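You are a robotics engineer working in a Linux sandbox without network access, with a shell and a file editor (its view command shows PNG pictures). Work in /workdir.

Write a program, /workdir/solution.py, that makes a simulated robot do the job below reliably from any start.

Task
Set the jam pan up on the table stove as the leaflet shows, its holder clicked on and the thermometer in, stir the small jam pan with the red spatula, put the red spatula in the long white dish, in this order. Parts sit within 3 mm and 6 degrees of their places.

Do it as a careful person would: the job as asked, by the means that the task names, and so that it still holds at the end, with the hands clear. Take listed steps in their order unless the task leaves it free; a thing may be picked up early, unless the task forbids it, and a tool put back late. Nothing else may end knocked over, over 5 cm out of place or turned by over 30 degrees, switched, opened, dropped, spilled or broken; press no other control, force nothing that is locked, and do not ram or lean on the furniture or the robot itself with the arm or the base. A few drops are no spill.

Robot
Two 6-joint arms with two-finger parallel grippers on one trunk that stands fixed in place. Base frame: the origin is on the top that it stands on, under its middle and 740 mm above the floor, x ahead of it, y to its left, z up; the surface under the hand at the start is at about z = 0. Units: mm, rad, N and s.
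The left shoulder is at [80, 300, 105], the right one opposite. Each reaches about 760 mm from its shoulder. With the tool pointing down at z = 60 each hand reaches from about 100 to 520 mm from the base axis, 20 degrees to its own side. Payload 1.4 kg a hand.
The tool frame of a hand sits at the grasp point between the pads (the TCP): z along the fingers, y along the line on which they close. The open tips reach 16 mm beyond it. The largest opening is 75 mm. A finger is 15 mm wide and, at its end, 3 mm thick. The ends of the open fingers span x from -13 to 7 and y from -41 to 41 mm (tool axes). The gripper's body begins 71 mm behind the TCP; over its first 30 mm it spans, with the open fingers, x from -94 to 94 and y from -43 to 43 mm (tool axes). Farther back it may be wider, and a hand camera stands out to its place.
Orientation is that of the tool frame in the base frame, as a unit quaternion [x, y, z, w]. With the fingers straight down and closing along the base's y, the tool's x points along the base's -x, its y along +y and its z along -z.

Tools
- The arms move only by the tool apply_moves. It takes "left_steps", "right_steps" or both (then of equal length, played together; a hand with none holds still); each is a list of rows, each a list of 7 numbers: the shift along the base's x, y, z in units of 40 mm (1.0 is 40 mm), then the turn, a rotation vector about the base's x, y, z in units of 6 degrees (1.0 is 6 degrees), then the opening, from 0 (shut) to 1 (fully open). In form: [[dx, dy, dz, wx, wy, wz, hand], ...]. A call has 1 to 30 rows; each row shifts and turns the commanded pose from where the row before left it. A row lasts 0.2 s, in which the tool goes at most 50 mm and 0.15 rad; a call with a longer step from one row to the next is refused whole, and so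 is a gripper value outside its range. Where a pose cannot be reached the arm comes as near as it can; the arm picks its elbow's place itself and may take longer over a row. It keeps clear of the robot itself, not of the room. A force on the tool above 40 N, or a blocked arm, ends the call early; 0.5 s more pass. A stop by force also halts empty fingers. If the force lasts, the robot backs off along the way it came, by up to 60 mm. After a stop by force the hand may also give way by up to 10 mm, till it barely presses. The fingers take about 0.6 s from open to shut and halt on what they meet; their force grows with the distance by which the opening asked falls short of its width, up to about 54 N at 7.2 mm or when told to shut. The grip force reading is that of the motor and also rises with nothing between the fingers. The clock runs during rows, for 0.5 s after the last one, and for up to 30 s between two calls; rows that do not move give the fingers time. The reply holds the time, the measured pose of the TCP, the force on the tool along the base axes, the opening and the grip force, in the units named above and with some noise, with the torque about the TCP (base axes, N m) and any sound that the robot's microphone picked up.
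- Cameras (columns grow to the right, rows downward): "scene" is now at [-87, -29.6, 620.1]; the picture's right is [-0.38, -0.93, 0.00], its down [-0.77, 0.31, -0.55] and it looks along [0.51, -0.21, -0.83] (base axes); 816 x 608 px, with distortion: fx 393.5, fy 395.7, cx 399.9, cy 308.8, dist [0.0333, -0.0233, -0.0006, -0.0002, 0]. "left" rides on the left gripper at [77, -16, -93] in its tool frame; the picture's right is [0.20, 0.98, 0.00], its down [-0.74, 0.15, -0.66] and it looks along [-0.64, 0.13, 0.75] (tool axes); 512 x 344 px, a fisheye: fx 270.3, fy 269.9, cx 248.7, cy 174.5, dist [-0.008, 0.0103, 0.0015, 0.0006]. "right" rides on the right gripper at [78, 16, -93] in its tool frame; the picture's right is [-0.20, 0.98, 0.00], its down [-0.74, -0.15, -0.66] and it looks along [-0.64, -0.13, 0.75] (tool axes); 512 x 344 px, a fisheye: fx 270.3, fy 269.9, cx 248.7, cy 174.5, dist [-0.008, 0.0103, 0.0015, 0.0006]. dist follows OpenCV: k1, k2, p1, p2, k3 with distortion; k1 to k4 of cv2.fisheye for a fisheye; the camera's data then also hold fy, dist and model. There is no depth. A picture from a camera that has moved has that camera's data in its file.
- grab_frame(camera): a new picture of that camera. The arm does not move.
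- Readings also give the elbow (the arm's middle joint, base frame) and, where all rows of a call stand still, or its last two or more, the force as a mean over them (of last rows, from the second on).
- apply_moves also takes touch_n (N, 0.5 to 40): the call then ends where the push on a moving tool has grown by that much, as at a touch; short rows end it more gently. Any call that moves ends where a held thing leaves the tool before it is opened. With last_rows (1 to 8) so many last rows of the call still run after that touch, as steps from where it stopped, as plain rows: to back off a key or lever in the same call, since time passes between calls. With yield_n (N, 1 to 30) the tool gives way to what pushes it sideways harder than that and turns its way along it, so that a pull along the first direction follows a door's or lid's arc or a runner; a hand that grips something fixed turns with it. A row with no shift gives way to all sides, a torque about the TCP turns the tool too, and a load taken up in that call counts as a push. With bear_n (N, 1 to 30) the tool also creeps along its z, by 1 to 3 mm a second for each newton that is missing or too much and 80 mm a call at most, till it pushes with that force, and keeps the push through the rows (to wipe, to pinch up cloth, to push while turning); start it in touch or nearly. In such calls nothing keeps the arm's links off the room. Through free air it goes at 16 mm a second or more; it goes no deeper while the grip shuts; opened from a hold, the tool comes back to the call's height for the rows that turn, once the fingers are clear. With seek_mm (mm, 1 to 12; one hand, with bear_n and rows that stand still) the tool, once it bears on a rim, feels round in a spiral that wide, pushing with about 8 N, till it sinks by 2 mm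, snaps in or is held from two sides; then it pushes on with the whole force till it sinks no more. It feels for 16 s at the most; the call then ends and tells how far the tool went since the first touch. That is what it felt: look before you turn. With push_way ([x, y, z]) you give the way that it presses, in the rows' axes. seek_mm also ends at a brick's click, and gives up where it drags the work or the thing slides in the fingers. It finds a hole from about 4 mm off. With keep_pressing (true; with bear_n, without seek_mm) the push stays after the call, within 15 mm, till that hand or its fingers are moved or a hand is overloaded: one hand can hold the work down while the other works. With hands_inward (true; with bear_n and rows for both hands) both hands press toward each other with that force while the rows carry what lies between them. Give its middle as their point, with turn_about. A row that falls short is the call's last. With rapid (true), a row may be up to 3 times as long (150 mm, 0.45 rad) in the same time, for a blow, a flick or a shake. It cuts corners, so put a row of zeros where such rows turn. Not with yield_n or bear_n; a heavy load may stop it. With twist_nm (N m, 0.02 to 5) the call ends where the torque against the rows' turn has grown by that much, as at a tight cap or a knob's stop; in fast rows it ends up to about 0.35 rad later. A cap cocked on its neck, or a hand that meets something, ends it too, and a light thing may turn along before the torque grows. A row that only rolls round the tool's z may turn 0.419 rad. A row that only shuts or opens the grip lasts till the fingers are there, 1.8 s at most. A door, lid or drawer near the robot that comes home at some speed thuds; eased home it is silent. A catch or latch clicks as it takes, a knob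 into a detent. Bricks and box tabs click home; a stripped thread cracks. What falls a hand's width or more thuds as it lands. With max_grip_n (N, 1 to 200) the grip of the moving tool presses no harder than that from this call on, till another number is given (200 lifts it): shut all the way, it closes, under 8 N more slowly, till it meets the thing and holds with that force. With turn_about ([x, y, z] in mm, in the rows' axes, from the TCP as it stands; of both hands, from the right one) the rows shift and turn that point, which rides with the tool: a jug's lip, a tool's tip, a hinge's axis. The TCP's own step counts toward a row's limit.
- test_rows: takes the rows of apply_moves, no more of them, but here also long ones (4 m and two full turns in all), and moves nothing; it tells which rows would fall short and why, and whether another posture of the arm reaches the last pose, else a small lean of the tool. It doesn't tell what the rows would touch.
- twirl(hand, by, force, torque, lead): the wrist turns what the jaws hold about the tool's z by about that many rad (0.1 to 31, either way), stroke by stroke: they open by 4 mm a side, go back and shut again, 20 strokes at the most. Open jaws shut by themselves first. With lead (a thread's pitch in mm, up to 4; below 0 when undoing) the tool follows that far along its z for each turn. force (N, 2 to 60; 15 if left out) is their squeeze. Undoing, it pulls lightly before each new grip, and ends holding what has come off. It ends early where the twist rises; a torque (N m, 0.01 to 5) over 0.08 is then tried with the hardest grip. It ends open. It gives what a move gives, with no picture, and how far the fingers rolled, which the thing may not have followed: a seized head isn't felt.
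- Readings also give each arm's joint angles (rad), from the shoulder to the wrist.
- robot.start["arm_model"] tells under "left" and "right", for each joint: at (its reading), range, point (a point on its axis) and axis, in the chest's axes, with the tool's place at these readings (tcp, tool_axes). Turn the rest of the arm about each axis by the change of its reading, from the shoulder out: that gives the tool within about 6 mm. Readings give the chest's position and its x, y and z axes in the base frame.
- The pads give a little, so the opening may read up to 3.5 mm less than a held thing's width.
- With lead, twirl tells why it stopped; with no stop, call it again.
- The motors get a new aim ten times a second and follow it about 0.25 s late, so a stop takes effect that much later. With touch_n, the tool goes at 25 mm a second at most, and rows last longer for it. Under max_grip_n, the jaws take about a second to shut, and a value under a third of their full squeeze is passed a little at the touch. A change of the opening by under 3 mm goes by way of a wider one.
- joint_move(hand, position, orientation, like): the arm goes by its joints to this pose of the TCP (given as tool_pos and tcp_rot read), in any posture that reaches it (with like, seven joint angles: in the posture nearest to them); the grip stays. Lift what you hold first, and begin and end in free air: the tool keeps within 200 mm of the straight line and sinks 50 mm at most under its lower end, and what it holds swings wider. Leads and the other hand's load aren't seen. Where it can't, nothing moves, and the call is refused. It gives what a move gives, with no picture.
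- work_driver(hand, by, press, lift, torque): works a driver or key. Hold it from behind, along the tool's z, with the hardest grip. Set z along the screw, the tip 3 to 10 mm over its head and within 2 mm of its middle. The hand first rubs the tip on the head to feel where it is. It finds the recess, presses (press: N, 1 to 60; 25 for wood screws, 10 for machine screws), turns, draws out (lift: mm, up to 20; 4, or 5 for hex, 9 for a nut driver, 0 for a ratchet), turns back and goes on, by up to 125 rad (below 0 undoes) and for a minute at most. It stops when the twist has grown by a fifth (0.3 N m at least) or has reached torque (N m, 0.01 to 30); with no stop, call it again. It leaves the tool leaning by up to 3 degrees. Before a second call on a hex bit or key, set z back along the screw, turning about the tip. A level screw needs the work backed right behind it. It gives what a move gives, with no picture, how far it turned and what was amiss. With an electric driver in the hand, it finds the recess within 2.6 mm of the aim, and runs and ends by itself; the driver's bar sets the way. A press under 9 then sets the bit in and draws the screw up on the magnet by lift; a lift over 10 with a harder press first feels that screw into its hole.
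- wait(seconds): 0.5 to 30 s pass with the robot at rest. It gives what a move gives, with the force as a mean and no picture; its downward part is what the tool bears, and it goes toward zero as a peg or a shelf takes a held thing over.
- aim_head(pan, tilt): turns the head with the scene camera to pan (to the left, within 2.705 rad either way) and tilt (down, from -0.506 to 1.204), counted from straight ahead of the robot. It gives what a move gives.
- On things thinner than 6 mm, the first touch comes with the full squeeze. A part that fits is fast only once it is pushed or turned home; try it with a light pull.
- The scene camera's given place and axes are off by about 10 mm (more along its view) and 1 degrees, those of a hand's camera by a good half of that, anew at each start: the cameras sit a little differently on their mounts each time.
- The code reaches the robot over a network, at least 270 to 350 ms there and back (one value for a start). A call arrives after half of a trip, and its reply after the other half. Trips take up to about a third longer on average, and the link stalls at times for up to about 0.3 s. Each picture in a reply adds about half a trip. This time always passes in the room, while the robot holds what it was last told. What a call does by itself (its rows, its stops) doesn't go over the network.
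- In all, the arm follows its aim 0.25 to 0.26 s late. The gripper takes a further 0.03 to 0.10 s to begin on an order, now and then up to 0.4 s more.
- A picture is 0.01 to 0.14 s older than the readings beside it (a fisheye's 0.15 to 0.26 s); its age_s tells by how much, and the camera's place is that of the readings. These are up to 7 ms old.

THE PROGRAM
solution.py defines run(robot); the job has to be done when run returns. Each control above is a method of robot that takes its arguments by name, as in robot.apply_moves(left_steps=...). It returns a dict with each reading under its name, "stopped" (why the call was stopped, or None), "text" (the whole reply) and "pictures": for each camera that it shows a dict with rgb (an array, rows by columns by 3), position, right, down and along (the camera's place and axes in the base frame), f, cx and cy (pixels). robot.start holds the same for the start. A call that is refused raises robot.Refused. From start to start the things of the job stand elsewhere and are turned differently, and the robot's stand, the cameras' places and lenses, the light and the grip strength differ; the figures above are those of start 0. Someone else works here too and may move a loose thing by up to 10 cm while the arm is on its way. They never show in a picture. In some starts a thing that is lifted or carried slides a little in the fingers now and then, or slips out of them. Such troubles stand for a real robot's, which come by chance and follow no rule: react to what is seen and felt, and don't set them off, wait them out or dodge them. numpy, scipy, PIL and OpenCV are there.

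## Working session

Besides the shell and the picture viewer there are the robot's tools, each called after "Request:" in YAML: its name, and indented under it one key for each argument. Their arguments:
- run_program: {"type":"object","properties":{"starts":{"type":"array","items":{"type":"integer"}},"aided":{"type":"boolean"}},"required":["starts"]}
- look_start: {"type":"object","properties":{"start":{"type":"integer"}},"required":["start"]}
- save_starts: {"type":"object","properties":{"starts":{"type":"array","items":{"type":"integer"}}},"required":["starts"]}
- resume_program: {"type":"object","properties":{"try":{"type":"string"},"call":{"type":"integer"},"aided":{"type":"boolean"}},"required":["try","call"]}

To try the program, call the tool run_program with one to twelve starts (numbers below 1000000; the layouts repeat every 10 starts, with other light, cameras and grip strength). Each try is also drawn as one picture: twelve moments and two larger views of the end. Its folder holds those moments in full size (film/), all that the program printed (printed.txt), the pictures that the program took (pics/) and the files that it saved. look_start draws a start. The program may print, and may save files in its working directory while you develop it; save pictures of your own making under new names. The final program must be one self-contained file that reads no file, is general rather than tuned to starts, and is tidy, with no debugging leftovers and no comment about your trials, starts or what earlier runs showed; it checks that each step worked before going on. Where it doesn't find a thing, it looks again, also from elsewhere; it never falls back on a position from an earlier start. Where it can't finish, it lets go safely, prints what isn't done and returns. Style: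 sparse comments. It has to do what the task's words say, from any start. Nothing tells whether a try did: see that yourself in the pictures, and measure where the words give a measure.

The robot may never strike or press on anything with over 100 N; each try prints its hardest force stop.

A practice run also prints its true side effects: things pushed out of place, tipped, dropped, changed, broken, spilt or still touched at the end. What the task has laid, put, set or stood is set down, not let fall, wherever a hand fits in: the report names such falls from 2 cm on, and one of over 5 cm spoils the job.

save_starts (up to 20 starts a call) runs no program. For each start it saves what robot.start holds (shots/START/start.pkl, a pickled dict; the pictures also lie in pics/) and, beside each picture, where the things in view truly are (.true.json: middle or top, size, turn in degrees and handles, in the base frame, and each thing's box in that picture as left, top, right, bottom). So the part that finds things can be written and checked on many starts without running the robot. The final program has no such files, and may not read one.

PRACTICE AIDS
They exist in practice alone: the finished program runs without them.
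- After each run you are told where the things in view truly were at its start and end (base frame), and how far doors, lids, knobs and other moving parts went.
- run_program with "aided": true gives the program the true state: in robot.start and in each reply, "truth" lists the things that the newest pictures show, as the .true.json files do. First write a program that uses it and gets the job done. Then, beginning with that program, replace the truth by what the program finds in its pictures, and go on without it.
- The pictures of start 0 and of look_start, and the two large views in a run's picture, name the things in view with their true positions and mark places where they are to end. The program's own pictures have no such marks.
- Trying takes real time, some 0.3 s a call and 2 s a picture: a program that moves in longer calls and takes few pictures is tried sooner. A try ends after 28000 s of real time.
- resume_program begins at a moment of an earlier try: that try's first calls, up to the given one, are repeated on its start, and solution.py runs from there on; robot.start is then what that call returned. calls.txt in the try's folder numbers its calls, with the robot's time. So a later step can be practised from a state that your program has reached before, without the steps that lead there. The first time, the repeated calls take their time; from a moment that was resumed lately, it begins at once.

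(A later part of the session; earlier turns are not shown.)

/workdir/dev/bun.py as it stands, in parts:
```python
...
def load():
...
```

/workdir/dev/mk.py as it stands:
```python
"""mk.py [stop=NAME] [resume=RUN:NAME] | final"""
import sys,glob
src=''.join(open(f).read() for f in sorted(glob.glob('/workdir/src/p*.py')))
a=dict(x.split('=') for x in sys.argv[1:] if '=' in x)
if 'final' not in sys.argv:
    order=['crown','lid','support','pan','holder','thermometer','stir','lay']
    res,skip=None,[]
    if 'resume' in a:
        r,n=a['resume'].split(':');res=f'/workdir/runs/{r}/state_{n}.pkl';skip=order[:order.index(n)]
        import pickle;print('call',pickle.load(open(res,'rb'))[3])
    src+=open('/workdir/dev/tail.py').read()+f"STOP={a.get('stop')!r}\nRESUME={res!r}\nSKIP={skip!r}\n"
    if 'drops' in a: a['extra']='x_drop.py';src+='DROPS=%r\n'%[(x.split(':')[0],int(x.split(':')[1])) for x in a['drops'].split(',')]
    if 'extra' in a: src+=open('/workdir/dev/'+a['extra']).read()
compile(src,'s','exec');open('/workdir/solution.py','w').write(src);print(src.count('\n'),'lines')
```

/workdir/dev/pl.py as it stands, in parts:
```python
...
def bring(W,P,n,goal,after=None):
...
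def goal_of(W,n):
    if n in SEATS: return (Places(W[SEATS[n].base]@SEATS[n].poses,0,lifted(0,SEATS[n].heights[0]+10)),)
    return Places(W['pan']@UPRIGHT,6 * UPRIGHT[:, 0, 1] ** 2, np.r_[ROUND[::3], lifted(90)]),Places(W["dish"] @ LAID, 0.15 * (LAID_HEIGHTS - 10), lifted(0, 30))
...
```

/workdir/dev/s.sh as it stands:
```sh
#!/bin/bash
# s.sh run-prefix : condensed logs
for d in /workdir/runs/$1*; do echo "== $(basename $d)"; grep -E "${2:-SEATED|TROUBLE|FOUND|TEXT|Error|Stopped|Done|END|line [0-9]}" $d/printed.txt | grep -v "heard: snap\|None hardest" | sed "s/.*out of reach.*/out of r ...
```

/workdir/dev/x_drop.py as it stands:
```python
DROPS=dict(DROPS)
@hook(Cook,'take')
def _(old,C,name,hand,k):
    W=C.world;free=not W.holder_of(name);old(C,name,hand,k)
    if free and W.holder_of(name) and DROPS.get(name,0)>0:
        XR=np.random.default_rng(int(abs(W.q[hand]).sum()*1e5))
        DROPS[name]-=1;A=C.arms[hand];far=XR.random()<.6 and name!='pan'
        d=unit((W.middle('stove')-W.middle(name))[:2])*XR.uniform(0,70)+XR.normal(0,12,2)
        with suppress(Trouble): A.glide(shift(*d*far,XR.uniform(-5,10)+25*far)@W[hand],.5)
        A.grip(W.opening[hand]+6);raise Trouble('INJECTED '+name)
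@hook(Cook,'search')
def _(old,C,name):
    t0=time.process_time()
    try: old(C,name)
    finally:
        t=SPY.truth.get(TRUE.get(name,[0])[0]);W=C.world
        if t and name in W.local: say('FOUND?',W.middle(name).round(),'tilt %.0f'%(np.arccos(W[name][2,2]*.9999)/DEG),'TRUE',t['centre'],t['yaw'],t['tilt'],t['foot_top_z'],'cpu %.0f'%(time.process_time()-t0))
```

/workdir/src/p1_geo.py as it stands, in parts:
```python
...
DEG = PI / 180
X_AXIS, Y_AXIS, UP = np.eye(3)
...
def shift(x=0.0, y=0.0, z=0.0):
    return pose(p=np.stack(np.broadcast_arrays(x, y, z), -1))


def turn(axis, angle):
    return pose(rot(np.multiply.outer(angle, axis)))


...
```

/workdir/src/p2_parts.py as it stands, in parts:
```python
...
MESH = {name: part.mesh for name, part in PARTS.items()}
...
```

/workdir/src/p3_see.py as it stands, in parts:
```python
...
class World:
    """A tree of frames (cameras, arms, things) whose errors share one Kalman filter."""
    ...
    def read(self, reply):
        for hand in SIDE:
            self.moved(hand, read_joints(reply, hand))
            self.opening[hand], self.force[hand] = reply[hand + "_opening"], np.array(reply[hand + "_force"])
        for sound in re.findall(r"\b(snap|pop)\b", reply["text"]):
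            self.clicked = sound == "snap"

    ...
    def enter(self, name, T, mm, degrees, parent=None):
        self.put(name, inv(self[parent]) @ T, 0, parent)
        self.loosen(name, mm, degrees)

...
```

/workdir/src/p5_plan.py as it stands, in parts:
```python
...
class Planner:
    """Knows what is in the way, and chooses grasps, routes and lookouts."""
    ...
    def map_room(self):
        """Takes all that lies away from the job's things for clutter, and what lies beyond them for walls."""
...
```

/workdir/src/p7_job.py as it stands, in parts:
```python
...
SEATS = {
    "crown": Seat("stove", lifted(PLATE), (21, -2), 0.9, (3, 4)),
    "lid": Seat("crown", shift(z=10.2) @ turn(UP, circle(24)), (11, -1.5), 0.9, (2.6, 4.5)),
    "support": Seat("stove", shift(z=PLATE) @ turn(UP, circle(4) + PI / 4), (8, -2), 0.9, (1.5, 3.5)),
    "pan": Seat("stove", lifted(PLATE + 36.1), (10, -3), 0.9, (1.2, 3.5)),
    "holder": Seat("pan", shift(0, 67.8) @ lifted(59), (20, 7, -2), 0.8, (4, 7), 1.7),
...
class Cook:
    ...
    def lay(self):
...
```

```bash
cd /workdir/dev; cat > pr.py <<'E'
"""pr.py layouts seed count : plans with other stove poses"""
import sys;lay,seed,cnt=sys.argv[1:4];del sys.argv[1:]
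from pl import *
R=np.random.default_rng(int(seed));lay=eval(lay)
for i in range(int(cnt)):
    st=lay[R.integers(len(lay))]
    s,L,O=load(f'007_start{st}');W=World(s);P=Planner(W)
    B=O['stove'][1,3]>-100
    x,y,a=(255,330,410)[i//4%3]+R.uniform(-10,10),(45 if B else -255)+R.uniform(-20,15),90*(i%4)+R.uniform(-15,15)
    if not B: x=max(x,295)
    O['stove']=shift(x,y)@turn(UP,a*DEG)
    for n in MESH: W.enter(n,O[n],1,1)
    W.read(dict(L[0],text=""));P.map_room();print('\n',st,'%.0f %.0f %.0f'%(x,y,a),end=': ');t0=time.time()
    for n,s in SEATS.items():
        bring(W,P,n,*goal_of(W,n));W.enter(n,W[s.base]@s.poses[0],1,1)
    bring(W,P,'spatula',*goal_of(W,'spatula'))
    bring(W,P,'spatula',goal_of(W,'spatula')[1]);print('%.0fs'%(time.time()-t0),end='',flush=True)
E
ls -la ../runs/007_start0/; (timeout 500 python pr.py "[0,2,4,7]" 1 12 > o1 2>&1 &  timeout 500 python pr.py "[1,3,5]" 2 12 > o2 2>&1; wait); cat o1 o2
```

```text
total 11204
drwxr-xr-x   2 agent agent     4096 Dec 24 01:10 .
drwxr-xr-x 189 agent agent     4096 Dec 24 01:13 ..
-rw-r--r--   1 agent agent      348 Jan  1  1970 calls.txt
-rw-r--r--   1 agent agent  1223663 Jan  1  1970 film.png
-rw-r--r--   1 agent agent 10221237 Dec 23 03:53 log.pkl
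-rw-r--r--   1 agent agent     2709 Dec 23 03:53 printed.txt
-rw-r--r--   1 agent agent     7359 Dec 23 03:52 solution.py

 2 295 -270 13: tr58 fr; tr53 fr; tr6 fr; tl3 rl tr3 fr; tr28 fr; tr29 pr29 fl; tr20 pr20 fl; pl20 fr; 39s
 4 295 -260 100: tr58 fr; tr53 fr; tr6 fr; tl3 rl tr3 fr; tr36 rr tr36 fr; tr29 pr10 fl; tr20 pr9 fl; pl20 fr; 46s
 2 295 -274 188: tr58 fr; tr53 fr; tr6 fr; tr3 fr; tr36 rr tr28 fr; tr29 pr29 pl10 fr; tr20 pr20 fl; pl20 fr; 35s
 2 295 -263 279: tr58 fr; tr53 fr; tr6 fr; tr3 fr; tr36 fr; tr29 pr10 fl; tr20 pr9 fl; pl20 fr; 32s
 0 329 -270 -3: tr58 fr; tr53 fr; tr6 fr; tl3 rl tr3 fr; tr28 fr; tr29 pr29 fl; tr20 pr20 pl9 fr; pr20 pl20 fr; 45s
 2 324 -266 98: tr58 fr; tr53 fr; tr6 fr; tr3 fr; tr36 rr tr36 fr; tr29 pr10 fl; tr20 pr9 fl; pl20 fr; 40s
 0 330 -241 194: tr58 fr; tr53 fr; tr6 fr; tr3 fr; tr36 rr tr28 fr; tr29 pr29 fl; tr20 pr20 fl; pl20 fr; 40s
 2 334 -256 263: tr58 fr; tr53 fr; tr6 fr; tr3 fr; tr36 fr; tr29 pr10 fl; tr20 pr20 pl20 fr; fr; 30s
 4 419 -257 -12: tr58 fr; tr53 fr; tr6 fr; tl3 rl tr3 fr; tr28 fr; tr29 pr29 fl; tr20 pr20 pl20 fr; fr; 29s
 0 412 -248 93: tr58 fr; tr53 fr; tr6 fr; tl3 rl tr3 fr; tr36 rr tr36 fr; tr29 pr10 fl; tr20 pr9 pl20 fr; fr; 40s
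 7 401 -256 179: tr58 fr; tr53 fr; tr6 fr; tr3 fr; tr36 rr tr28 fr; tr29 pr29 pl10 fr; tr20 pr20 fl; pl20 fr; 41s
 7 401 -253 281: tr58 fr; tr53 fr; tr6 fr; tl3 rl tr3 fr; tr36 fr; tr29 pr10 fl; tr20 pr9 pl20 fr; fr; 31s
 5 251 53 -12: tr58 fr; tr53 fr; tl6 fl; tl3 fl; tl28 fl; tr29 fr; tr20 fr; fr; 15s
 1 257 50 81: tr58 fr; tr53 fr; tl6 fl; tl3 fl; tr36 rr tr28 fr; tr29 pr10 fl; tr20 pr20 fl; pl20 fr; 42s
 5 250 48 182: tr58 fr; tr53 fr; tl6 fl; tl3 fl; tr28 fr; tr29 fr; tr20 fr; fr; 21s
 1 248 40 275: tr58 fr; tr53 fr; tl6 fl; tl3 fl; tr28 fr; tr29 pr10 fl; tr20 fr; fr; 25s
 5 333 59 5: tr58 fr; tr53 fr; tl6 fl; tl3 rl tl3 fl; tl28 fl; tr29 fr; tr20 fr; fr; 22s
 3 328 32 85: tr58 fr; tr53 fr; tl6 fl; tl3 fl; tr36 rr tr28 fr; tr29 pr10 fl; tr20 pr9 fl; pl20 fr; 43s
 3 338 52 175: tr58 fr; tr53 fr; tl6 fl; tl3 fl; tr28 fr; tr29 fr; tr20 fr; fr; 13s
 3 338 41 276: tr58 fr; tr53 fr; tl6 fl; tl3 fl; tl28 fl; tr29 fr; tr20 fr; fr; 20s
 5 402 32 12: tr58 fr; tr53 fr; tl6 fl; tl3 rl tl3 fl; tl28 fl; tr29 fr; tr20 fr; fr; 17s
 1 414 55 94: tr58 fr; tr53 fr; tl6 fl; tl3 fl; tr36 rr tr36 fr; tr29 fr; tr20 pr9 fl; pl20 fr; 33s
 3 410 46 191: tr58 fr; tr53 fr; tl6 fl; tl3 fl; tr28 fr; tr29 pr29 fl; tr20 fr; fr; 28s
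 3 409 56 273: tr58 fr; tr53 fr; tl6 fl; tl3 fl; tr36 rr tl36 fl; tr29 fr; tr20 fr; fr; 25s
```

```bash
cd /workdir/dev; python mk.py
```

```text
2248 lines
```

Request:
run_program:
  starts: [60310,71421,82532,93643,104754,215865,326976,437087,548198,659209,770314,881427]
  aided: true

```text
start 60310: the program ran to its end; ended at 806 s after 403 calls; force stops 0; side effects: none; picture: runs/045_start60310/film.png
truly, at the start (base frame, mm): table stove middle [329.0, -255.0, 36.0], turned 99.0 degrees; brass burner crown middle [354.0, -507.0, 18.0], turned -18.0 degrees; small burner lid middle [449.0, -503.0, 20.0], turned -178.0 degrees; pan support middle [218.0, 33.0, 32.0], turned -51.0 degrees; small jam pan middle [471.0, 72.0, 48.0], turned -91.0 degrees; sugar thermometer middle [368.0, -687.0, 28.0], turned -88.0 degrees; thermometer holder middle [246.0, -511.0, 40.0], turned -88.0 degrees; red spatula middle [358.0, -602.0, 28.0], turned -88.0 degrees; stove dish top [595.0, -630.0, 4.0], turned -90.0 degrees; blue t-shirt middle [354.0, 310.0, 32.0], its own corners (two of the hem, then the upper outer ends) [[350.0, 389.0, 1.0], [358.0, 317.0, 1.0], [256.0, 261.0, 1.0], [431.0, 365.0, 1.0]], the middle of its top edge [332.0, 226.0, 5.0], 20% lying open; tool board middle [367.0, -587.0, 20.0], turned -88.0 degrees; green jar cloth middle [628.0, 315.0, 15.0], its own corners [[594.0, 358.0, 3.0], [609.0, 224.0, 35.0], [683.0, 219.0, 10.0], [699.0, 363.0, 1.0]], 39% lying open; pan board middle [379.0, 49.0, 5.0], turned -91.0 degrees; checked tea towel middle [330.0, -828.0, 26.0], its own corners [[342.0, -760.0, 1.0], [235.0, -794.0, 1.0], [270.0, -888.0, 1.0], [355.0, -780.0, 38.0]], 21% lying open
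truly, at the end (base frame, mm): table stove middle [329.0, -255.0, 36.0], turned 99.0 degrees; pan support middle [322.0, -256.0, 78.0], turned -171.0 degrees; small jam pan middle [319.0, -257.0, 130.0], turned 100.0 degrees; sugar thermometer middle [260.0, -268.0, 199.0], turned -80.0 degrees; thermometer holder middle [255.0, -269.0, 167.0], turned 100.0 degrees; red spatula middle [596.0, -630.0, 9.0], turned 179.0 degrees; stove dish top [595.0, -630.0, 4.0], turned -90.0 degrees; blue t-shirt middle [354.0, 310.0, 32.0], its own corners (two of the hem, then the upper outer ends) [[350.0, 389.0, 1.0], [358.0, 317.0, 1.0], [256.0, 261.0, 1.0], [431.0, 365.0, 1.0]], the middle of its top edge [332.0, 226.0, 5.0], 20% lying open; pan board middle [379.0, 49.0, 5.0], turned -91.0 degrees; green jar cloth middle [628.0, 315.0, 15.0], its own corners [[594.0, 358.0, 3.0], [609.0, 224.0, 35.0], [683.0, 219.0, 10.0], [699.0, 363.0, 1.0]], 39% lying open; table stove leaflet middle [670.0, -255.0, 133.0], turned -90.0 degrees

start 71421: the program ran to its end; ended at 683 s after 361 calls; force stops 0; side effects: none; picture: runs/045_start71421/film.png
truly, at the start (base frame, mm): table stove middle [273.0, 44.0, 36.0], turned 166.0 degrees; brass burner crown middle [347.0, -210.0, 18.0], turned -17.0 degrees; small burner lid middle [442.0, -206.0, 20.0], turned -177.0 degrees; pan support middle [257.0, 362.0, 32.0], turned 128.0 degrees; small jam pan middle [481.0, 385.0, 48.0], turned -90.0 degrees; sugar thermometer middle [362.0, -390.0, 28.0], turned -87.0 degrees; thermometer holder middle [239.0, -215.0, 40.0], turned -87.0 degrees; red spatula middle [351.0, -305.0, 28.0], turned -87.0 degrees; stove dish top [595.0, -330.0, 4.0],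 turned -90.0 degrees; tool board middle [360.0, -290.0, 20.0], turned -87.0 degrees; pan board middle [390.0, 360.0, 5.0], turned -90.0 degrees; long white dish middle [595.0, -330.0, 8.0], turned -90.0 degrees; checked tea towel middle [330.0, -528.0, 26.0], its own corners [[342.0, -460.0, 1.0], [235.0, -494.0, 1.0], [270.0, -588.0, 1.0], [355.0, -480.0, 38.0]], 21% lying open; blue t-shirt middle [354.0, 610.0, 32.0], its own corners (two of the hem, then the upper outer ends) [[350.0, 689.0, 1.0], [358.0, 617.0, 1.0], [256.0, 561.0, 1.0], [431.0, 665.0, 1.0]], the middle of its top edge [332.0, 526.0, 5.0], 20% lying open; table stove leaflet middle [670.0, 45.0, 133.0], turned -90.0 degrees; green jar cloth middle [628.0, 615.0, 15.0], its own corners [[594.0, 658.0, 3.0], [609.0, 524.0, 35.0], [683.0, 519.0, 10.0], [699.0, 663.0, 1.0]], 39% lying open
truly, at the end (base frame, mm): table stove middle [273.0, 44.0, 36.0], turned 166.0 degrees; pan support middle [272.0, 38.0, 78.0], turned 76.0 degrees; small jam pan middle [272.0, 34.0, 130.0], turned 167.0 degrees; sugar thermometer middle [258.0, -23.0, 199.0], turned -14.0 degrees; thermometer holder middle [257.0, -29.0, 167.0], turned 167.0 degrees; red spatula middle [597.0, -330.0, 9.0], turned 0.0 degrees; stove dish top [595.0, -330.0, 4.0], turned -90.0 degrees; tool board middle [360.0, -290.0, 20.0], turned -87.0 degrees; pan board middle [390.0, 360.0, 5.0], turned -90.0 degrees; blue t-shirt middle [354.0, 610.0, 32.0], its own corners (two of the hem, then the upper outer ends) [[350.0, 689.0, 1.0], [358.0, 617.0, 1.0], [256.0, 561.0, 1.0], [431.0, 665.0, 1.0]], the middle of its top edge [332.0, 526.0, 5.0], 20% lying open; long white dish middle [595.0, -330.0, 8.0], turned -90.0 degrees; checked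 tea towel middle [330.0, -528.0, 26.0], its own corners [[342.0, -460.0, 1.0], [235.0, -494.0, 1.0], [270.0, -588.0, 1.0], [355.0, -480.0, 38.0]], 21% lying open

start 82532: the program did not end by itself; ended at 612 s after 296 calls; force stops 0; side effects: stove spatula is still touched; picture: runs/045_start82532/film.png
truly, at the start (base frame, mm): table stove middle [310.0, -268.0, 36.0], turned 170.0 degrees; brass burner crown middle [361.0, -506.0, 18.0], turned -19.0 degrees; small burner lid middle [456.0, -505.0, 20.0], turned -179.0 degrees; pan support middle [229.0, 80.0, 32.0], turned -77.0 degrees; small jam pan middle [455.0, 82.0, 48.0], turned -92.0 degrees; sugar thermometer middle [371.0, -686.0, 28.0], turned -89.0 degrees; thermometer holder middle [253.0, -508.0, 40.0], turned -89.0 degrees; red spatula middle [363.0, -601.0, 28.0], turned -89.0 degrees; blue t-shirt middle [354.0, 310.0, 32.0], its own corners (two of the hem, then the upper outer ends) [[350.0, 389.0, 1.0], [358.0, 317.0, 1.0], [256.0, 261.0, 1.0], [431.0, 365.0, 1.0]], the middle of its top edge [332.0, 226.0, 5.0], 20% lying open; green jar cloth middle [628.0, 315.0, 15.0], its own corners [[594.0, 358.0, 3.0], [609.0, 224.0, 35.0], [683.0, 219.0, 10.0], [699.0, 363.0, 1.0]], 39% lying open; pan board middle [363.0, 59.0, 5.0], turned -92.0 degrees; table stove leaflet middle [670.0, -255.0, 133.0], turned -90.0 degrees; tool board middle [372.0, -586.0, 20.0], turned -89.0 degrees; long white dish middle [595.0, -630.0, 8.0], turned -90.0 degrees
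truly, at the end (base frame, mm): table stove middle [310.0, -268.0, 36.0], turned 170.0 degrees; pan support middle [310.0, -274.0, 78.0], turned -100.0 degrees; small jam pan middle [310.0, -276.0, 130.0], turned 171.0 degrees; sugar thermometer middle [300.0, -334.0, 199.0], turned -9.0 degrees; thermometer holder middle [299.0, -340.0, 167.0], turned 171.0 degrees; red spatula middle [389.0, 5.0, 343.0], turned 14.0 degrees; stove dish top [595.0, -630.0, 4.0], turned -90.0 degrees; pan board middle [363.0, 59.0, 5.0], turned -92.0 degrees; gift board middle [455.0, -70.0, 765.0], turned 0.0 degrees; table stove leaflet middle [670.0, -255.0, 133.0], turned -90.0 degrees
] op 75.1
269 556     see#119 right pan 1.08/0.47 d1.4 stove 1.21/0.21 d2.1 suppo -- holde -- therm --
270 558     go l 5 [ 235. -127.  277.] off [ 0.4 -1.3  0.4] F [ 2. -3.  2.] op 74.8
271 558     see#120 left pan 0.99/0.91 d1.4 stove 1.28/0.50 d1.3 suppo 0.80/0.35 d1.2 holde 1.16/0.65 d1.0 therm 0.70/0.78 d1.0
272 558     see#121 scene pan 0.92/0.94 d0.2 stove 1.53/0.63 d0.2 suppo 0.73/0.44 d0.2 holde 0.86/0.70 d0.2 therm 0.70/0.79 d0.4
272 558  SEATED pan True [-0.7 -0.5 -0.2] [-0.   0.   0.7] TRUE [-1.4 -1.3] yaw 1 tilt 0 z [92.0, 167.0]
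272 558 STATE stir cpu 169
272 558 PLAN spatula ('take', 'right', np.int64(14))
273 569     go r 17 [ 340. -596.   91.] off [ 0.1 -0.3  1.7] F [ 0. -1.  2.] op 42.0
274 569     see#122 right spatu 0.96/0.63 d3.5
275 571     go r 4 [ 348. -598.   58.] off [-0.4  0.3 -0.9] F [-1. -0.  2.] op 42.0
276 571     see#123 right spatu 0.89/0.62 d1.4
276 571   steer 2 calls [-0.1 -0.7 -0.  -0.2  0.1 -0.5]
277 574     go r 3 [ 354. -599.   35.] off [-0.5 -0.3  1. ] F [-0. -1.  2.] op 42.0
278 574     see#124 right spatu 0.75/0.61 d0.2
278 574   steer 2 calls [-0.2  0.4  1.2 -0.  -0.  -0.1]
279 576    grip right (0, 200) 15.9 57.1
280 578     go r 5 [ 354. -598.   61.] off [-0.4  1.2 -3.3] F [ 0. -1. -3.] op 15.9
281 578     see#125 right spatu 0.74/0.45 d1.5
281 578 PLAN spatula ('pass', 'right', np.int64(80))
282 584     go l 11 [392. 149. 233.] off [-0.1  0.3 -1.1] F [-4. -0. -4.] op 74.8
283 590     go r 22 [379.   2. 343.] off [ 0.9 -0.6 -0.9] F [4. 2. 1.] op 15.9
284 593     go l 11 [440.  56. 404.] off [-3.2 -3.6 -2.1] F [-0.  1.  2.] op 41.8
285 593     see#126 left spatu 0.54/0.32 d5.0
286 595     go l 3 [448.  32. 409.] off [-0.2 -0.5  1.8] F [-6.  2. -4.] op 41.8
287 598     go l 5 [449.  35. 404.] off [ 0.9  1.5 -2. ] F [-4.  1. -3.] op 41.8
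288 598     see#127 left spatu 0.49/0.33 d0.7
288 598   steer 3 calls [-0.1 -1.7  1.1  0.2  0.4  0.4]
289 600     go l 3 [456.  10. 406.] off [ 0.4  0.6 -1.5] F [-6.  3. -3.] op 41.8
290 602     go l 5 [455.  10. 406.] off [ 0.   0.1 -1.5] F [-6.  2. -3.] op 41.8
291 604     go l 5 [455.  10. 408.] off [-0.1  0.1  0. ] F [-6.  2. -4.] op 41.8
292 604     see#128 left spatu --
292 604   steer 4 calls [ 0.2 -0.4 -0.1  0.  -0.2  0.3]
293 607    grip left (0, 200) 19.4 57.0
294 609    grip right (35.9,) 36.0 0.1
295 611     go r 5 [372. -41. 331.] off [0.7 0.3 0.3] F [4. 2. 1.] op 36.0
296 611     see#129 left spatu 0.61/0.30 d4.1
296 611 PLAN spatula ('finish', 'left', np.int64(10))

start 93643: the program ran to its end; ended at 581 s after 298 calls; force stops 0; side effects: none; picture: runs/045_start93643/film.png
truly, at the start (base frame, mm): table stove middle [254.0, 44.0, 36.0], turned 174.0 degrees; brass burner crown middle [355.0, -200.0, 18.0], turned -20.0 degrees; small burner lid middle [450.0, -201.0, 20.0], turned 180.0 degrees; pan support middle [300.0, 322.0, 32.0], turned -91.0 degrees; small jam pan middle [476.0, 386.0, 48.0], turned -91.0 degrees; sugar thermometer middle [362.0, -380.0, 28.0], turned -90.0 degrees; thermometer holder middle [247.0, -200.0, 40.0], turned -90.0 degrees; red spatula middle [354.0, -295.0, 28.0], turned -90.0 degrees; stove dish top [595.0, -330.0, 4.0], turned -90.0 degrees; tool board middle [364.0, -280.0, 20.0], turned -90.0 degrees; pan board middle [385.0, 363.0, 5.0], turned -91.0 degrees; long white dish middle [595.0, -330.0, 8.0], turned -90.0 degrees; checked tea towel middle [330.0, -528.0, 26.0], its own corners [[342.0, -460.0, 1.0], [235.0, -494.0, 1.0], [270.0, -588.0, 1.0], [355.0, -480.0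, 38.0]], 21% lying open; blue t-shirt middle [354.0, 610.0, 32.0], its own corners (two of the hem, then the upper outer ends) [[350.0, 689.0, 1.0], [358.0, 617.0, 1.0], [256.0, 561.0, 1.0], [431.0, 665.0, 1.0]], the middle of its top edge [332.0, 526.0, 5.0], 20% lying open; table stove leaflet middle [670.0, 45.0, 133.0], turned -90.0 degrees; green jar cloth middle [628.0, 615.0, 15.0], its own corners [[594.0, 658.0, 3.0], [609.0, 524.0, 35.0], [683.0, 519.0, 10.0], [699.0, 663.0, 1.0]], 39% lying open
truly, at the end (base frame, mm): table stove middle [254.0, 44.0, 36.0], turned 174.0 degrees; brass burner crown middle [253.0, 38.0, 64.0], turned 174.0 degrees; small burner lid middle [252.0, 38.0, 74.0], turned -153.0 degrees; pan support middle [253.0, 40.0, 78.0], turned -96.0 degrees; small jam pan middle [252.0, 35.0, 130.0], turned 174.0 degrees; sugar thermometer middle [246.0, -23.0, 199.0], turned -8.0 degrees; thermometer holder middle [245.0, -29.0, 167.0], turned 174.0 degrees; red spatula middle [593.0, -328.0, 9.0], turned 1.0 degrees; stove dish top [595.0, -330.0, 4.0], turned -90.0 degrees; checked tea towel middle [330.0, -528.0, 26.0], its own corners [[342.0, -460.0, 1.0], [235.0, -494.0, 1.0], [270.0, -588.0, 1.0], [355.0, -480.0, 38.0]], 21% lying open; pan board middle [385.0, 363.0, 5.0], turned -91.0 degrees; tool board middle [364.0, -280.0, 20.0], turned -90.0 degrees; blue t-shirt middle [354.0, 610.0, 32.0], its own corners (two of the hem, then the upper outer ends) [[350.0, 689.0, 1.0], [358.0, 617.0, 1.0], [256.0, 561.0, 1.0], [431.0, 665.0, 1.0]], the middle of its top edge [332.0, 526.0, 5.0], 20% lying open; long white dish middle [595.0, -330.0, 8.0], turned -90.0 degrees; green jar cloth middle [628.0, 615.0, 15.0], its own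 corners [[594.0, 658.0, 3.0], [609.0, 524.0, 35.0], [683.0, 519.0, 10.0], [699.0, 663.0, 1.0]], 39% lying open; table stove leaflet middle [670.0, 45.0, 133.0], turned -90.0 degrees

start 104754: the program ran to its end; ended at 687 s after 350 calls; force stops 0; side effects: none; picture: runs/045_start104754/film.png
truly, at the start (base frame, mm): table stove middle [383.0, -242.0, 36.0], turned -75.0 degrees; brass burner crown middle [363.0, -504.0, 18.0], turned -19.0 degrees; small burner lid middle [458.0, -503.0, 20.0], turned -179.0 degrees; pan support middle [253.0, 75.0, 32.0], turned 9.0 degrees; small jam pan middle [481.0, 85.0, 48.0], turned -90.0 degrees; sugar thermometer middle [372.0, -684.0, 28.0], turned -89.0 degrees; thermometer holder middle [255.0, -505.0, 40.0], turned -89.0 degrees; red spatula middle [364.0, -599.0, 28.0], turned -89.0 degrees; stove dish top [595.0, -630.0, 4.0], turned -90.0 degrees; blue t-shirt middle [353.0, 310.0, 32.0], its own corners (two of the hem, then the upper outer ends) [[350.0, 389.0, 1.0], [358.0, 317.0, 1.0], [256.0, 261.0, 1.0], [431.0, 365.0, 1.0]], the middle of its top edge [332.0, 226.0, 5.0], 20% lying open; tool board middle [374.0, -584.0, 20.0], turned -89.0 degrees; green jar cloth middle [628.0, 315.0, 15.0], its own corners [[594.0, 358.0, 3.0], [609.0, 224.0, 35.0], [683.0, 219.0, 10.0], [699.0, 363.0, 1.0]], 39% lying open; pan board middle [390.0, 60.0, 5.0], turned -90.0 degrees; checked tea towel middle [330.0, -828.0, 26.0], its own corners [[342.0, -760.0, 1.0], [235.0, -794.0, 1.0], [270.0, -888.0, 1.0], [355.0, -780.0, 38.0]], 21% lying open
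truly, at the end (base frame, mm): table stove middle [383.0, -242.0, 36.0], turned -75.0 degrees; pan support middle [389.0, -240.0, 78.0], turned -75.0 degrees; small jam pan middle [394.0, -240.0, 130.0], turned -75.0 degrees; sugar thermometer middle [449.0, -227.0, 199.0], turned -75.0 degrees; thermometer holder middle [456.0, -224.0, 167.0], turned -75.0 degrees; red spatula middle [598.0, -629.0, 9.0], turned 179.0 degrees; stove dish top [595.0, -630.0, 4.0], turned -90.0 degrees; pan board middle [390.0, 60.0, 5.0], turned -90.0 degrees; blue t-shirt middle [354.0, 310.0, 32.0], its own corners (two of the hem, then the upper outer ends) [[350.0, 389.0, 1.0], [358.0, 317.0, 1.0], [256.0, 261.0, 1.0], [431.0, 365.0, 1.0]], the middle of its top edge [332.0, 226.0, 5.0], 20% lying open; tool board middle [374.0, -584.0, 20.0], turned -89.0 degrees; table stove leaflet middle [670.0, -255.0, 133.0], turned -90.0 degrees; green jar cloth middle [628.0, 315.0, 15.0], its own corners [[594.0, 358.0, 3.0], [609.0, 224.0, 35.0], [683.0, 219.0, 10.0], [699.0, 363.0, 1.0]], 39% lying open; long white dish middle [595.0, -630.0, 8.0], turned -90.0 degrees

start 215865: the program ran to its end; ended at 900 s after 464 calls; force stops 0; side effects: none; picture: runs/045_start215865/film.png
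truly, at the start (base frame, mm): table stove middle [274.0, 56.0, 36.0], turned 92.0 degrees; brass burner crown middle [346.0, -202.0, 18.0], turned -18.0 degrees; small burner lid middle [441.0, -198.0, 20.0], turned -178.0 degrees; pan support middle [301.0, 314.0, 32.0], turned -92.0 degrees; small jam pan middle [478.0, 377.0, 48.0], turned -92.0 degrees; sugar thermometer middle [360.0, -381.0, 28.0], turned -88.0 degrees; thermometer holder middle [238.0, -206.0, 40.0], turned -88.0 degrees; red spatula middle [349.0, -297.0, 28.0], turned -88.0 degrees; stove dish top [595.0, -330.0, 4.0], turned -90.0 degrees; tool board middle [359.0, -281.0, 20.0], turned -88.0 degrees; pan board middle [386.0, 354.0, 5.0], turned -92.0 degrees; long white dish middle [595.0, -330.0, 8.0], turned -90.0 degrees; checked tea towel middle [330.0, -528.0, 26.0], its own corners [[342.0, -460.0, 1.0], [235.0, -494.0, 1.0], [270.0, -588.0, 1.0], [355.0, -480.0, 38.0]], 21% lying open; blue t-shirt middle [354.0, 610.0, 32.0], its own corners (two of the hem, then the upper outer ends) [[350.0, 689.0, 1.0], [358.0, 617.0, 1.0], [256.0, 561.0, 1.0], [431.0, 665.0, 1.0]], the middle of its top edge [332.0, 526.0, 5.0], 20% lying open; table stove leaflet middle [670.0, 45.0, 133.0], turned -90.0 degrees; green jar cloth middle [628.0, 615.0, 15.0], its own corners [[594.0, 658.0, 3.0], [609.0, 524.0, 35.0], [683.0, 519.0, 10.0], [699.0, 663.0, 1.0]], 39% lying open
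truly, at the end (base frame, mm): table stove middle [274.0, 56.0, 36.0], turned 92.0 degrees; pan support middle [268.0, 56.0, 78.0], turned -88.0 degrees; small jam pan middle [266.0, 56.0, 130.0], turned 92.0 degrees; sugar thermometer middle [206.0, 55.0, 199.0], turned -89.0 degrees; thermometer holder middle [201.0, 54.0, 167.0], turned 91.0 degrees; red spatula middle [599.0, -331.0, 9.0], turned 0.0 degrees; stove dish top [595.0, -330.0, 4.0], turned -90.0 degrees; tool board middle [359.0, -281.0, 20.0], turned -88.0 degrees; pan board middle [386.0, 354.0, 5.0], turned -92.0 degrees; blue t-shirt middle [354.0, 610.0, 32.0], its own corners (two of the hem, then the upper outer ends) [[350.0, 689.0, 1.0], [358.0, 617.0, 1.0], [256.0, 561.0, 1.0], [431.0, 665.0, 1.0]], the middle of its top edge [332.0, 526.0, 5.0], 20% lying open; checked tea towel middle [330.0, -528.0, 26.0], its own corners [[342.0, -460.0, 1.0], [235.0, -494.0, 1.0], [270.0, -588.0, 1.0], [355.0, -480.0, 38.0]], 21% lying open

start 326976: the program ran to its end; ended at 746 s after 377 calls; force stops 0; side effects: none; picture: runs/045_start326976/film.png
truly, at the start (base frame, mm): table stove middle [385.0, -279.0, 36.0], turned -81.0 degrees; brass burner crown middle [357.0, -496.0, 18.0], turned -22.0 degrees; small burner lid middle [452.0, -499.0, 20.0], turned 178.0 degrees; pan support middle [249.0, 91.0, 32.0], turned 14.0 degrees; small jam pan middle [481.0, 85.0, 48.0], turned -90.0 degrees; sugar thermometer middle [358.0, -676.0, 28.0], turned -92.0 degrees; thermometer holder middle [249.0, -493.0, 40.0], turned -92.0 degrees; red spatula middle [354.0, -591.0, 28.0], turned -92.0 degrees; stove dish top [595.0, -630.0, 4.0], turned -90.0 degrees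; blue t-shirt middle [353.0, 310.0, 32.0], its own corners (two of the hem, then the upper outer ends) [[350.0, 389.0, 1.0], [358.0, 317.0, 1.0], [256.0, 261.0, 1.0], [431.0, 365.0, 1.0]], the middle of its top edge [332.0, 226.0, 5.0], 20% lying open; tool board middle [364.0, -576.0, 20.0], turned -92.0 degrees; green jar cloth middle [628.0, 315.0, 15.0], its own corners [[594.0, 358.0, 3.0], [609.0, 224.0, 35.0], [683.0, 219.0, 10.0], [699.0, 363.0, 1.0]], 39% lying open; pan board middle [390.0, 60.0, 5.0], turned -90.0 degrees; checked tea towel middle [330.0, -828.0, 26.0], its own corners [[342.0, -760.0, 1.0], [235.0, -794.0, 1.0], [270.0, -888.0, 1.0], [355.0, -780.0, 38.0]], 21% lying open
truly, at the end (base frame, mm): table stove middle [385.0, -279.0, 36.0], turned -81.0 degrees; pan support middle [390.0, -278.0, 78.0], turned -81.0 degrees; small jam pan middle [394.0, -278.0, 130.0], turned -81.0 degrees; sugar thermometer middle [453.0, -268.0, 199.0], turned -82.0 degrees; thermometer holder middle [458.0, -267.0, 167.0], turned -81.0 degrees; red spatula middle [597.0, -629.0, 9.0], turned -1.0 degrees; stove dish top [595.0, -630.0, 4.0], turned -90.0 degrees; blue t-shirt middle [354.0, 310.0, 32.0], its own corners (two of the hem, then the upper outer ends) [[350.0, 389.0, 1.0], [358.0, 317.0, 1.0], [256.0, 261.0, 1.0], [431.0, 365.0, 1.0]], the middle of its top edge [332.0, 226.0, 5.0], 20% lying open; pan board middle [390.0, 60.0, 5.0], turned -90.0 degrees; green jar cloth middle [628.0, 315.0, 15.0], its own corners [[594.0, 358.0, 3.0], [609.0, 224.0, 35.0], [683.0, 219.0, 10.0], [699.0, 363.0, 1.0]], 39% lying open; tool board middle [364.0, -576.0, 20.0], turned -92.0 degrees

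start 437087: the program ran to its end; ended at 681 s after 342 calls; force stops 0; side effects: none; picture: runs/045_start437087/film.png
truly, at the start (base frame, mm): table stove middle [408.0, -271.0, 36.0], turned 99.0 degrees; brass burner crown middle [350.0, -506.0, 18.0], turned -25.0 degrees; small burner lid middle [445.0, -515.0, 20.0], turned 175.0 degrees; pan support middle [219.0, 59.0, 32.0], turned -104.0 degrees; small jam pan middle [489.0, 52.0, 48.0], turned 176.0 degrees; sugar thermometer middle [341.0, -686.0, 28.0], turned -95.0 degrees; thermometer holder middle [243.0, -496.0, 40.0], turned -95.0 degrees; red spatula middle [342.0, -601.0, 28.0], turned -95.0 degrees; stove dish top [595.0, -630.0, 4.0], turned -90.0 degrees; blue t-shirt middle [354.0, 310.0, 32.0], its own corners (two of the hem, then the upper outer ends) [[350.0, 389.0, 1.0], [358.0, 317.0, 1.0], [256.0, 261.0, 1.0], [431.0, 365.0, 1.0]], the middle of its top edge [332.0, 226.0, 5.0], 20% lying open; tool board middle [353.0, -587.0, 20.0], turned -95.0 degrees; green jar cloth middle [628.0, 315.0, 15.0], its own corners [[594.0, 358.0, 3.0], [609.0, 224.0, 35.0], [683.0, 219.0, 10.0], [699.0, 363.0, 1.0]], 39% lying open; pan board middle [368.0, 58.0, 5.0], turned -92.0 degrees; checked tea towel middle [330.0, -828.0, 26.0], its own corners [[342.0, -760.0, 1.0], [235.0, -794.0, 1.0], [270.0, -888.0, 1.0], [355.0, -780.0, 38.0]], 21% lying open
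truly, at the end (base frame, mm): table stove middle [408.0, -271.0, 36.0], turned 99.0 degrees; pan support middle [403.0, -271.0, 78.0], turned -171.0 degrees; small jam pan middle [399.0, -270.0, 130.0], turned 98.0 degrees; sugar thermometer middle [340.0, -279.0, 199.0], turned -81.0 degrees; thermometer holder middle [335.0, -279.0, 167.0], turned 98.0 degrees; red spatula middle [596.0, -628.0, 9.0], turned -1.0 degrees; stove dish top [595.0, -630.0, 4.0], turned -90.0 degrees; blue t-shirt middle [354.0, 310.0, 32.0], its own corners (two of the hem, then the upper outer ends) [[350.0, 389.0, 1.0], [358.0, 317.0, 1.0], [256.0, 261.0, 1.0], [431.0, 365.0, 1.0]], the middle of its top edge [332.0, 226.0, 5.0], 20% lying open; green jar cloth middle [628.0, 315.0, 15.0], its own corners [[594.0, 358.0, 3.0], [609.0, 224.0, 35.0], [683.0, 219.0, 10.0], [699.0, 363.0, 1.0]], 39% lying open; pan board middle [368.0, 57.0, 5.0], turned -92.0 degrees; tool board middle [353.0, -587.0, 20.0], turned -95.0 degrees

start 548198: the program ran to its end; ended at 858 s after 388 calls; force stops 0; side effects: none; picture: runs/045_start548198/film.png
truly, at the start (base frame, mm): table stove middle [305.0, -264.0, 36.0], turned 15.0 degrees; brass burner crown middle [365.0, -495.0, 18.0], turned -20.0 degrees; small burner lid middle [460.0, -495.0, 20.0], turned 180.0 degrees; pan support middle [244.0, 44.0, 32.0], turned -110.0 degrees; small jam pan middle [454.0, 80.0, 48.0], turned -91.0 degrees; sugar thermometer middle [373.0, -675.0, 28.0], turned -90.0 degrees; thermometer holder middle [257.0, -495.0, 40.0], turned -90.0 degrees; red spatula middle [365.0, -590.0, 28.0], turned -90.0 degrees; stove dish top [595.0, -630.0, 4.0], turned -90.0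 degrees; blue t-shirt middle [354.0, 310.0, 32.0], its own corners (two of the hem, then the upper outer ends) [[350.0, 389.0, 1.0], [358.0, 317.0, 1.0], [256.0, 261.0, 1.0], [431.0, 365.0, 1.0]], the middle of its top edge [332.0, 226.0, 5.0], 20% lying open; tool board middle [375.0, -575.0, 20.0], turned -90.0 degrees; green jar cloth middle [628.0, 315.0, 15.0], its own corners [[594.0, 358.0, 3.0], [609.0, 224.0, 35.0], [683.0, 219.0, 10.0], [699.0, 363.0, 1.0]], 39% lying open; pan board middle [363.0, 57.0, 5.0], turned -91.0 degrees; checked tea towel middle [330.0, -828.0, 26.0], its own corners [[342.0, -760.0, 1.0], [235.0, -794.0, 1.0], [270.0, -888.0, 1.0], [355.0, -780.0, 38.0]], 21% lying open
truly, at the end (base frame, mm): table stove middle [305.0, -264.0, 36.0], turned 15.0 degrees; pan support middle [303.0, -258.0, 78.0], turned -165.0 degrees; small jam pan middle [302.0, -255.0, 130.0], turned 15.0 degrees; sugar thermometer middle [287.0, -199.0, 199.0], turned 15.0 degrees; thermometer holder middle [285.0, -192.0, 167.0], turned 15.0 degrees; red spatula middle [601.0, -629.0, 9.0], turned -2.0 degrees; stove dish top [595.0, -630.0, 4.0], turned -90.0 degrees; pan board middle [363.0, 57.0, 5.0], turned -91.0 degrees; blue t-shirt middle [354.0, 310.0, 32.0], its own corners (two of the hem, then the upper outer ends) [[350.0, 389.0, 1.0], [358.0, 317.0, 1.0], [256.0, 261.0, 1.0], [431.0, 365.0, 1.0]], the middle of its top edge [332.0, 226.0, 5.0], 20% lying open; tool board middle [375.0, -575.0, 20.0], turned -90.0 degrees

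start 659209: the program ran to its end; ended at 870 s after 448 calls; force stops 0; side effects: none; picture: runs/045_start659209/film.png
truly, at the start (base frame, mm): table stove middle [376.0, -256.0, 36.0], turned -97.0 degrees; brass burner crown middle [365.0, -495.0, 18.0], turned -20.0 degrees; small burner lid middle [460.0, -495.0, 20.0], turned 180.0 degrees; pan support middle [241.0, 77.0, 32.0], turned -157.0 degrees; small jam pan middle [468.0, 75.0, 48.0], turned -91.0 degrees; sugar thermometer middle [373.0, -675.0, 28.0], turned -90.0 degrees; thermometer holder middle [257.0, -495.0, 40.0], turned -90.0 degrees; red spatula middle [365.0, -590.0, 28.0], turned -90.0 degrees; stove dish top [595.0, -630.0, 4.0], turned -90.0 degrees; blue t-shirt middle [353.0, 310.0, 32.0], its own corners (two of the hem, then the upper outer ends) [[350.0, 389.0, 1.0], [358.0, 317.0, 1.0], [256.0, 261.0, 1.0], [431.0, 365.0, 1.0]], the middle of its top edge [332.0, 226.0, 5.0], 20% lying open; green jar cloth middle [628.0, 315.0, 15.0], its own corners [[594.0, 358.0, 3.0], [609.0, 224.0, 35.0], [683.0, 219.0, 10.0], [699.0, 363.0, 1.0]], 39% lying open; pan board middle [376.0, 51.0, 5.0], turned -91.0 degrees; table stove leaflet middle [670.0, -227.0, 133.0], turned -89.0 degrees; tool board middle [375.0, -575.0, 20.0], turned -90.0 degrees; long white dish middle [595.0, -630.0, 8.0], turned -90.0 degrees
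truly, at the end (base frame, mm): table stove middle [279.0, -263.0, 36.0], turned -95.0 degrees; pan support middle [284.0, -263.0, 78.0], turned 175.0 degrees; small jam pan middle [288.0, -265.0, 130.0], turned -96.0 degrees; sugar thermometer middle [347.0, -272.0, 199.0], turned -96.0 degrees; thermometer holder middle [352.0, -272.0, 167.0], turned -96.0 degrees; red spatula middle [596.0, -627.0, 9.0], turned 179.0 degrees; stove dish top [595.0, -630.0, 4.0], turned -90.0 degrees; pan board middle [376.0, 51.0, 5.0], turned -91.0 degrees; blue t-shirt middle [354.0, 310.0, 32.0], its own corners (two of the hem, then the upper outer ends) [[350.0, 389.0, 1.0], [358.0, 317.0, 1.0], [256.0, 261.0, 1.0], [431.0, 365.0, 1.0]], the middle of its top edge [332.0, 226.0, 5.0], 20% lying open; green jar cloth middle [628.0, 315.0, 15.0], its own corners [[594.0, 358.0, 3.0], [609.0, 224.0, 35.0], [683.0, 219.0, 10.0], [699.0, 363.0, 1.0]], 39% lying open

start 770314: the program ran to its end; ended at 683 s after 353 calls; force stops 0; side effects: none; picture: runs/045_start770314/film.png
truly, at the start (base frame, mm): table stove middle [383.0, -242.0, 36.0], turned -75.0 degrees; brass burner crown middle [363.0, -504.0, 18.0], turned -19.0 degrees; small burner lid middle [458.0, -503.0, 20.0], turned -179.0 degrees; pan support middle [253.0, 75.0, 32.0], turned 9.0 degrees; small jam pan middle [481.0, 85.0, 48.0], turned -90.0 degrees; sugar thermometer middle [372.0, -684.0, 28.0], turned -89.0 degrees; thermometer holder middle [255.0, -505.0, 40.0], turned -89.0 degrees; red spatula middle [364.0, -599.0, 28.0], turned -89.0 degrees; stove dish top [595.0, -630.0, 4.0], turned -90.0 degrees; blue t-shirt middle [353.0, 310.0, 32.0], its own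 corners (two of the hem, then the upper outer ends) [[350.0, 389.0, 1.0], [358.0, 317.0, 1.0], [256.0, 261.0, 1.0], [431.0, 365.0, 1.0]], the middle of its top edge [332.0, 226.0, 5.0], 20% lying open; tool board middle [374.0, -584.0, 20.0], turned -89.0 degrees; green jar cloth middle [628.0, 315.0, 15.0], its own corners [[594.0, 358.0, 3.0], [609.0, 224.0, 35.0], [683.0, 219.0, 10.0], [699.0, 363.0, 1.0]], 39% lying open; pan board middle [390.0, 60.0, 5.0], turned -90.0 degrees; checked tea towel middle [330.0, -828.0, 26.0], its own corners [[342.0, -760.0, 1.0], [235.0, -794.0, 1.0], [270.0, -888.0, 1.0], [355.0, -780.0, 38.0]], 21% lying open
truly, at the end (base frame, mm): table stove middle [383.0, -242.0, 36.0], turned -75.0 degrees; pan support middle [388.0, -241.0, 78.0], turned -75.0 degrees; small jam pan middle [393.0, -241.0, 130.0], turned -74.0 degrees; sugar thermometer middle [451.0, -225.0, 199.0], turned -74.0 degrees; thermometer holder middle [455.0, -223.0, 167.0], turned -74.0 degrees; red spatula middle [599.0, -631.0, 9.0], turned 0.0 degrees; stove dish top [595.0, -630.0, 4.0], turned -90.0 degrees; blue t-shirt middle [354.0, 310.0, 32.0], its own corners (two of the hem, then the upper outer ends) [[350.0, 389.0, 1.0], [358.0, 317.0, 1.0], [256.0, 261.0, 1.0], [431.0, 365.0, 1.0]], the middle of its top edge [332.0, 226.0, 5.0], 20% lying open; pan board middle [390.0, 60.0, 5.0], turned -90.0 degrees; table stove leaflet middle [670.0, -255.0, 133.0], turned -90.0 degrees

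start 881427: the program ran to its end; ended at 779 s after 395 calls; force stops 0; side effects: stove thermometer is still touched; picture: runs/045_start881427/film.png
truly, at the start (base frame, mm): table stove middle [408.0, -271.0, 36.0], turned 99.0 degrees; brass burner crown middle [350.0, -506.0, 18.0], turned -25.0 degrees; small burner lid middle [445.0, -515.0, 20.0], turned 175.0 degrees; pan support middle [219.0, 59.0, 32.0], turned -104.0 degrees; small jam pan middle [489.0, 52.0, 48.0], turned 176.0 degrees; sugar thermometer middle [341.0, -686.0, 28.0], turned -95.0 degrees; thermometer holder middle [243.0, -496.0, 40.0], turned -95.0 degrees; red spatula middle [342.0, -601.0, 28.0], turned -95.0 degrees; stove dish top [595.0, -630.0, 4.0], turned -90.0 degrees; blue t-shirt middle [354.0, 310.0, 32.0], its own corners (two of the hem, then the upper outer ends) [[350.0, 389.0, 1.0], [358.0, 317.0, 1.0], [256.0, 261.0, 1.0], [431.0, 365.0, 1.0]], the middle of its top edge [332.0, 226.0, 5.0], 20% lying open; tool board middle [353.0, -587.0, 20.0], turned -95.0 degrees; green jar cloth middle [628.0, 315.0, 15.0], its own corners [[594.0, 358.0, 3.0], [609.0, 224.0, 35.0], [683.0, 219.0, 10.0], [699.0, 363.0, 1.0]], 39% lying open; pan board middle [368.0, 58.0, 5.0], turned -92.0 degrees; checked tea towel middle [330.0, -828.0, 26.0], its own corners [[342.0, -760.0, 1.0], [235.0, -794.0, 1.0], [270.0, -888.0, 1.0], [355.0, -780.0, 38.0]], 21% lying open
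truly, at the end (base frame, mm): table stove middle [408.0, -271.0, 36.0], turned 99.0 degrees; brass burner crown middle [401.0, -272.0, 64.0], turned 98.0 degrees; small burner lid middle [401.0, -272.0, 74.0], turned -143.0 degrees; pan support middle [402.0, -272.0, 78.0], turned -171.0 degrees; small jam pan middle [399.0, -272.0, 130.0], turned 99.0 degrees; sugar thermometer middle [288.0, -91.0, 107.0], turned -74.0 degrees; thermometer holder middle [335.0, -282.0, 167.0], turned 98.0 degrees; red spatula middle [342.0, -601.0, 28.0], turned -95.0 degrees; stove dish top [595.0, -630.0, 4.0], turned -90.0 degrees; pan board middle [368.0, 58.0, 5.0], turned -92.0 degrees; blue t-shirt middle [354.0, 310.0, 32.0], its own corners (two of the hem, then the upper outer ends) [[350.0, 389.0, 1.0], [358.0, 317.0, 1.0], [256.0, 261.0, 1.0], [431.0, 365.0, 1.0]], the middle of its top edge [332.0, 226.0, 5.0], 20% lying open; table stove leaflet middle [670.0, -255.0, 133.0], turned -90.0 degrees
```

```bash
cd /workdir/dev; cp final_c.py ../solution.py; ./s.sh 045 "TROUBLE|FOUND|TEXT|Error|Stopped|Done|line [0-9]" | cut -c1-160 | grep -v "click" | head -120
```

```text
== 045_start104754
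Done: the stove is set up, the jam is stirred and the spatula lies in the dish.
== 045_start215865
23 TROUBLE the crown is not where it was
33 FOUND crown [292.4 -212.1 10.6 -0.5 0 -16.9]
92 TEXT stopped in row 9 SLIP
92 TROUBLE the left arm stopped in row 9 SLIP
105 FOUND support [334.3 270.2 10 0 0.1 32.3]
328 TROUBLE the left hand does not get to its aim
Done: the stove is set up, the jam is stirred and the spatula lies in the dish.
== 045_start326976
304 TEXT stopped in row 6 SLIP
304 TROUBLE the left arm stopped in row 6 SLIP
Done: the stove is set up, the jam is stirred and the spatula lies in the dish.
== 045_start437087
Done: the stove is set up, the jam is stirred and the spatula lies in the dish.
== 045_start548198
95 TEXT stopped in row 10 SLIP
95 TROUBLE the left arm stopped in row 10 SLIP
114 FOUND pan [466.3 80.4 8.3 -0.4 0 -84.8]
Done: the stove is set up, the jam is stirred and the spatula lies in the dish.
== 045_start60310
Done: the stove is set up, the jam is stirred and the spatula lies in the dish.
== 045_start659209
31 TROUBLE the stove is not where it was
45 FOUND stove [279.8 -258.5 0.2 -0.2 -0 -95.3]
65 TEXT stopped in row 10 SLIP
65 TROUBLE the right arm stopped in row 10 SLIP
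84 FOUND lid [433.9 -404 -3 -0.4 0.2 1.5]
Done: the stove is set up, the jam is stirred and the spatula lies in the dish.
== 045_start71421
21 TROUBLE the crown is not where it was
26 FOUND crown [335.5 -220.7 10.2 0.4 -0.1 -16.2]
127 TROUBLE the left hand has lost its load
128 TEXT stopped in row 1 SLIP
135 FOUND support [279.6 360.1 10.1 -0 -0.2 82.7]
Done: the stove is set up, the jam is stirred and the spatula lies in the dish.
== 045_start770314
Done: the stove is set up, the jam is stirred and the spatula lies in the dish.
== 045_start82532
32 FOUND thermometer [259.9 -690.2 25 -65.2 72.1 -63.2]
== 045_start881427
200 TEXT stopped in row 8 SLIP
200 TROUBLE the right arm stopped in row 8 SLIP
208 FOUND thermometer [262.4 -658.8 22.7 -65.6 74.8 -75 ]
241 TROUBLE the thermometer is not where it was
276 TROUBLE the left hand does not get to its aim
305 TROUBLE the left hand does not get to its aim
321 TROUBLE the thermometer is not where it was
359 TROUBLE the left hand does not get to its aim
383 TROUBLE the thermometer is not where it was
394 TEXT None the right forearm leant on something, up to 13 N
Stopped because the thermometer is not where it was.
== 045_start93643
Done: the stove is set up, the jam is stirred and the spatula lies in the dish.
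```

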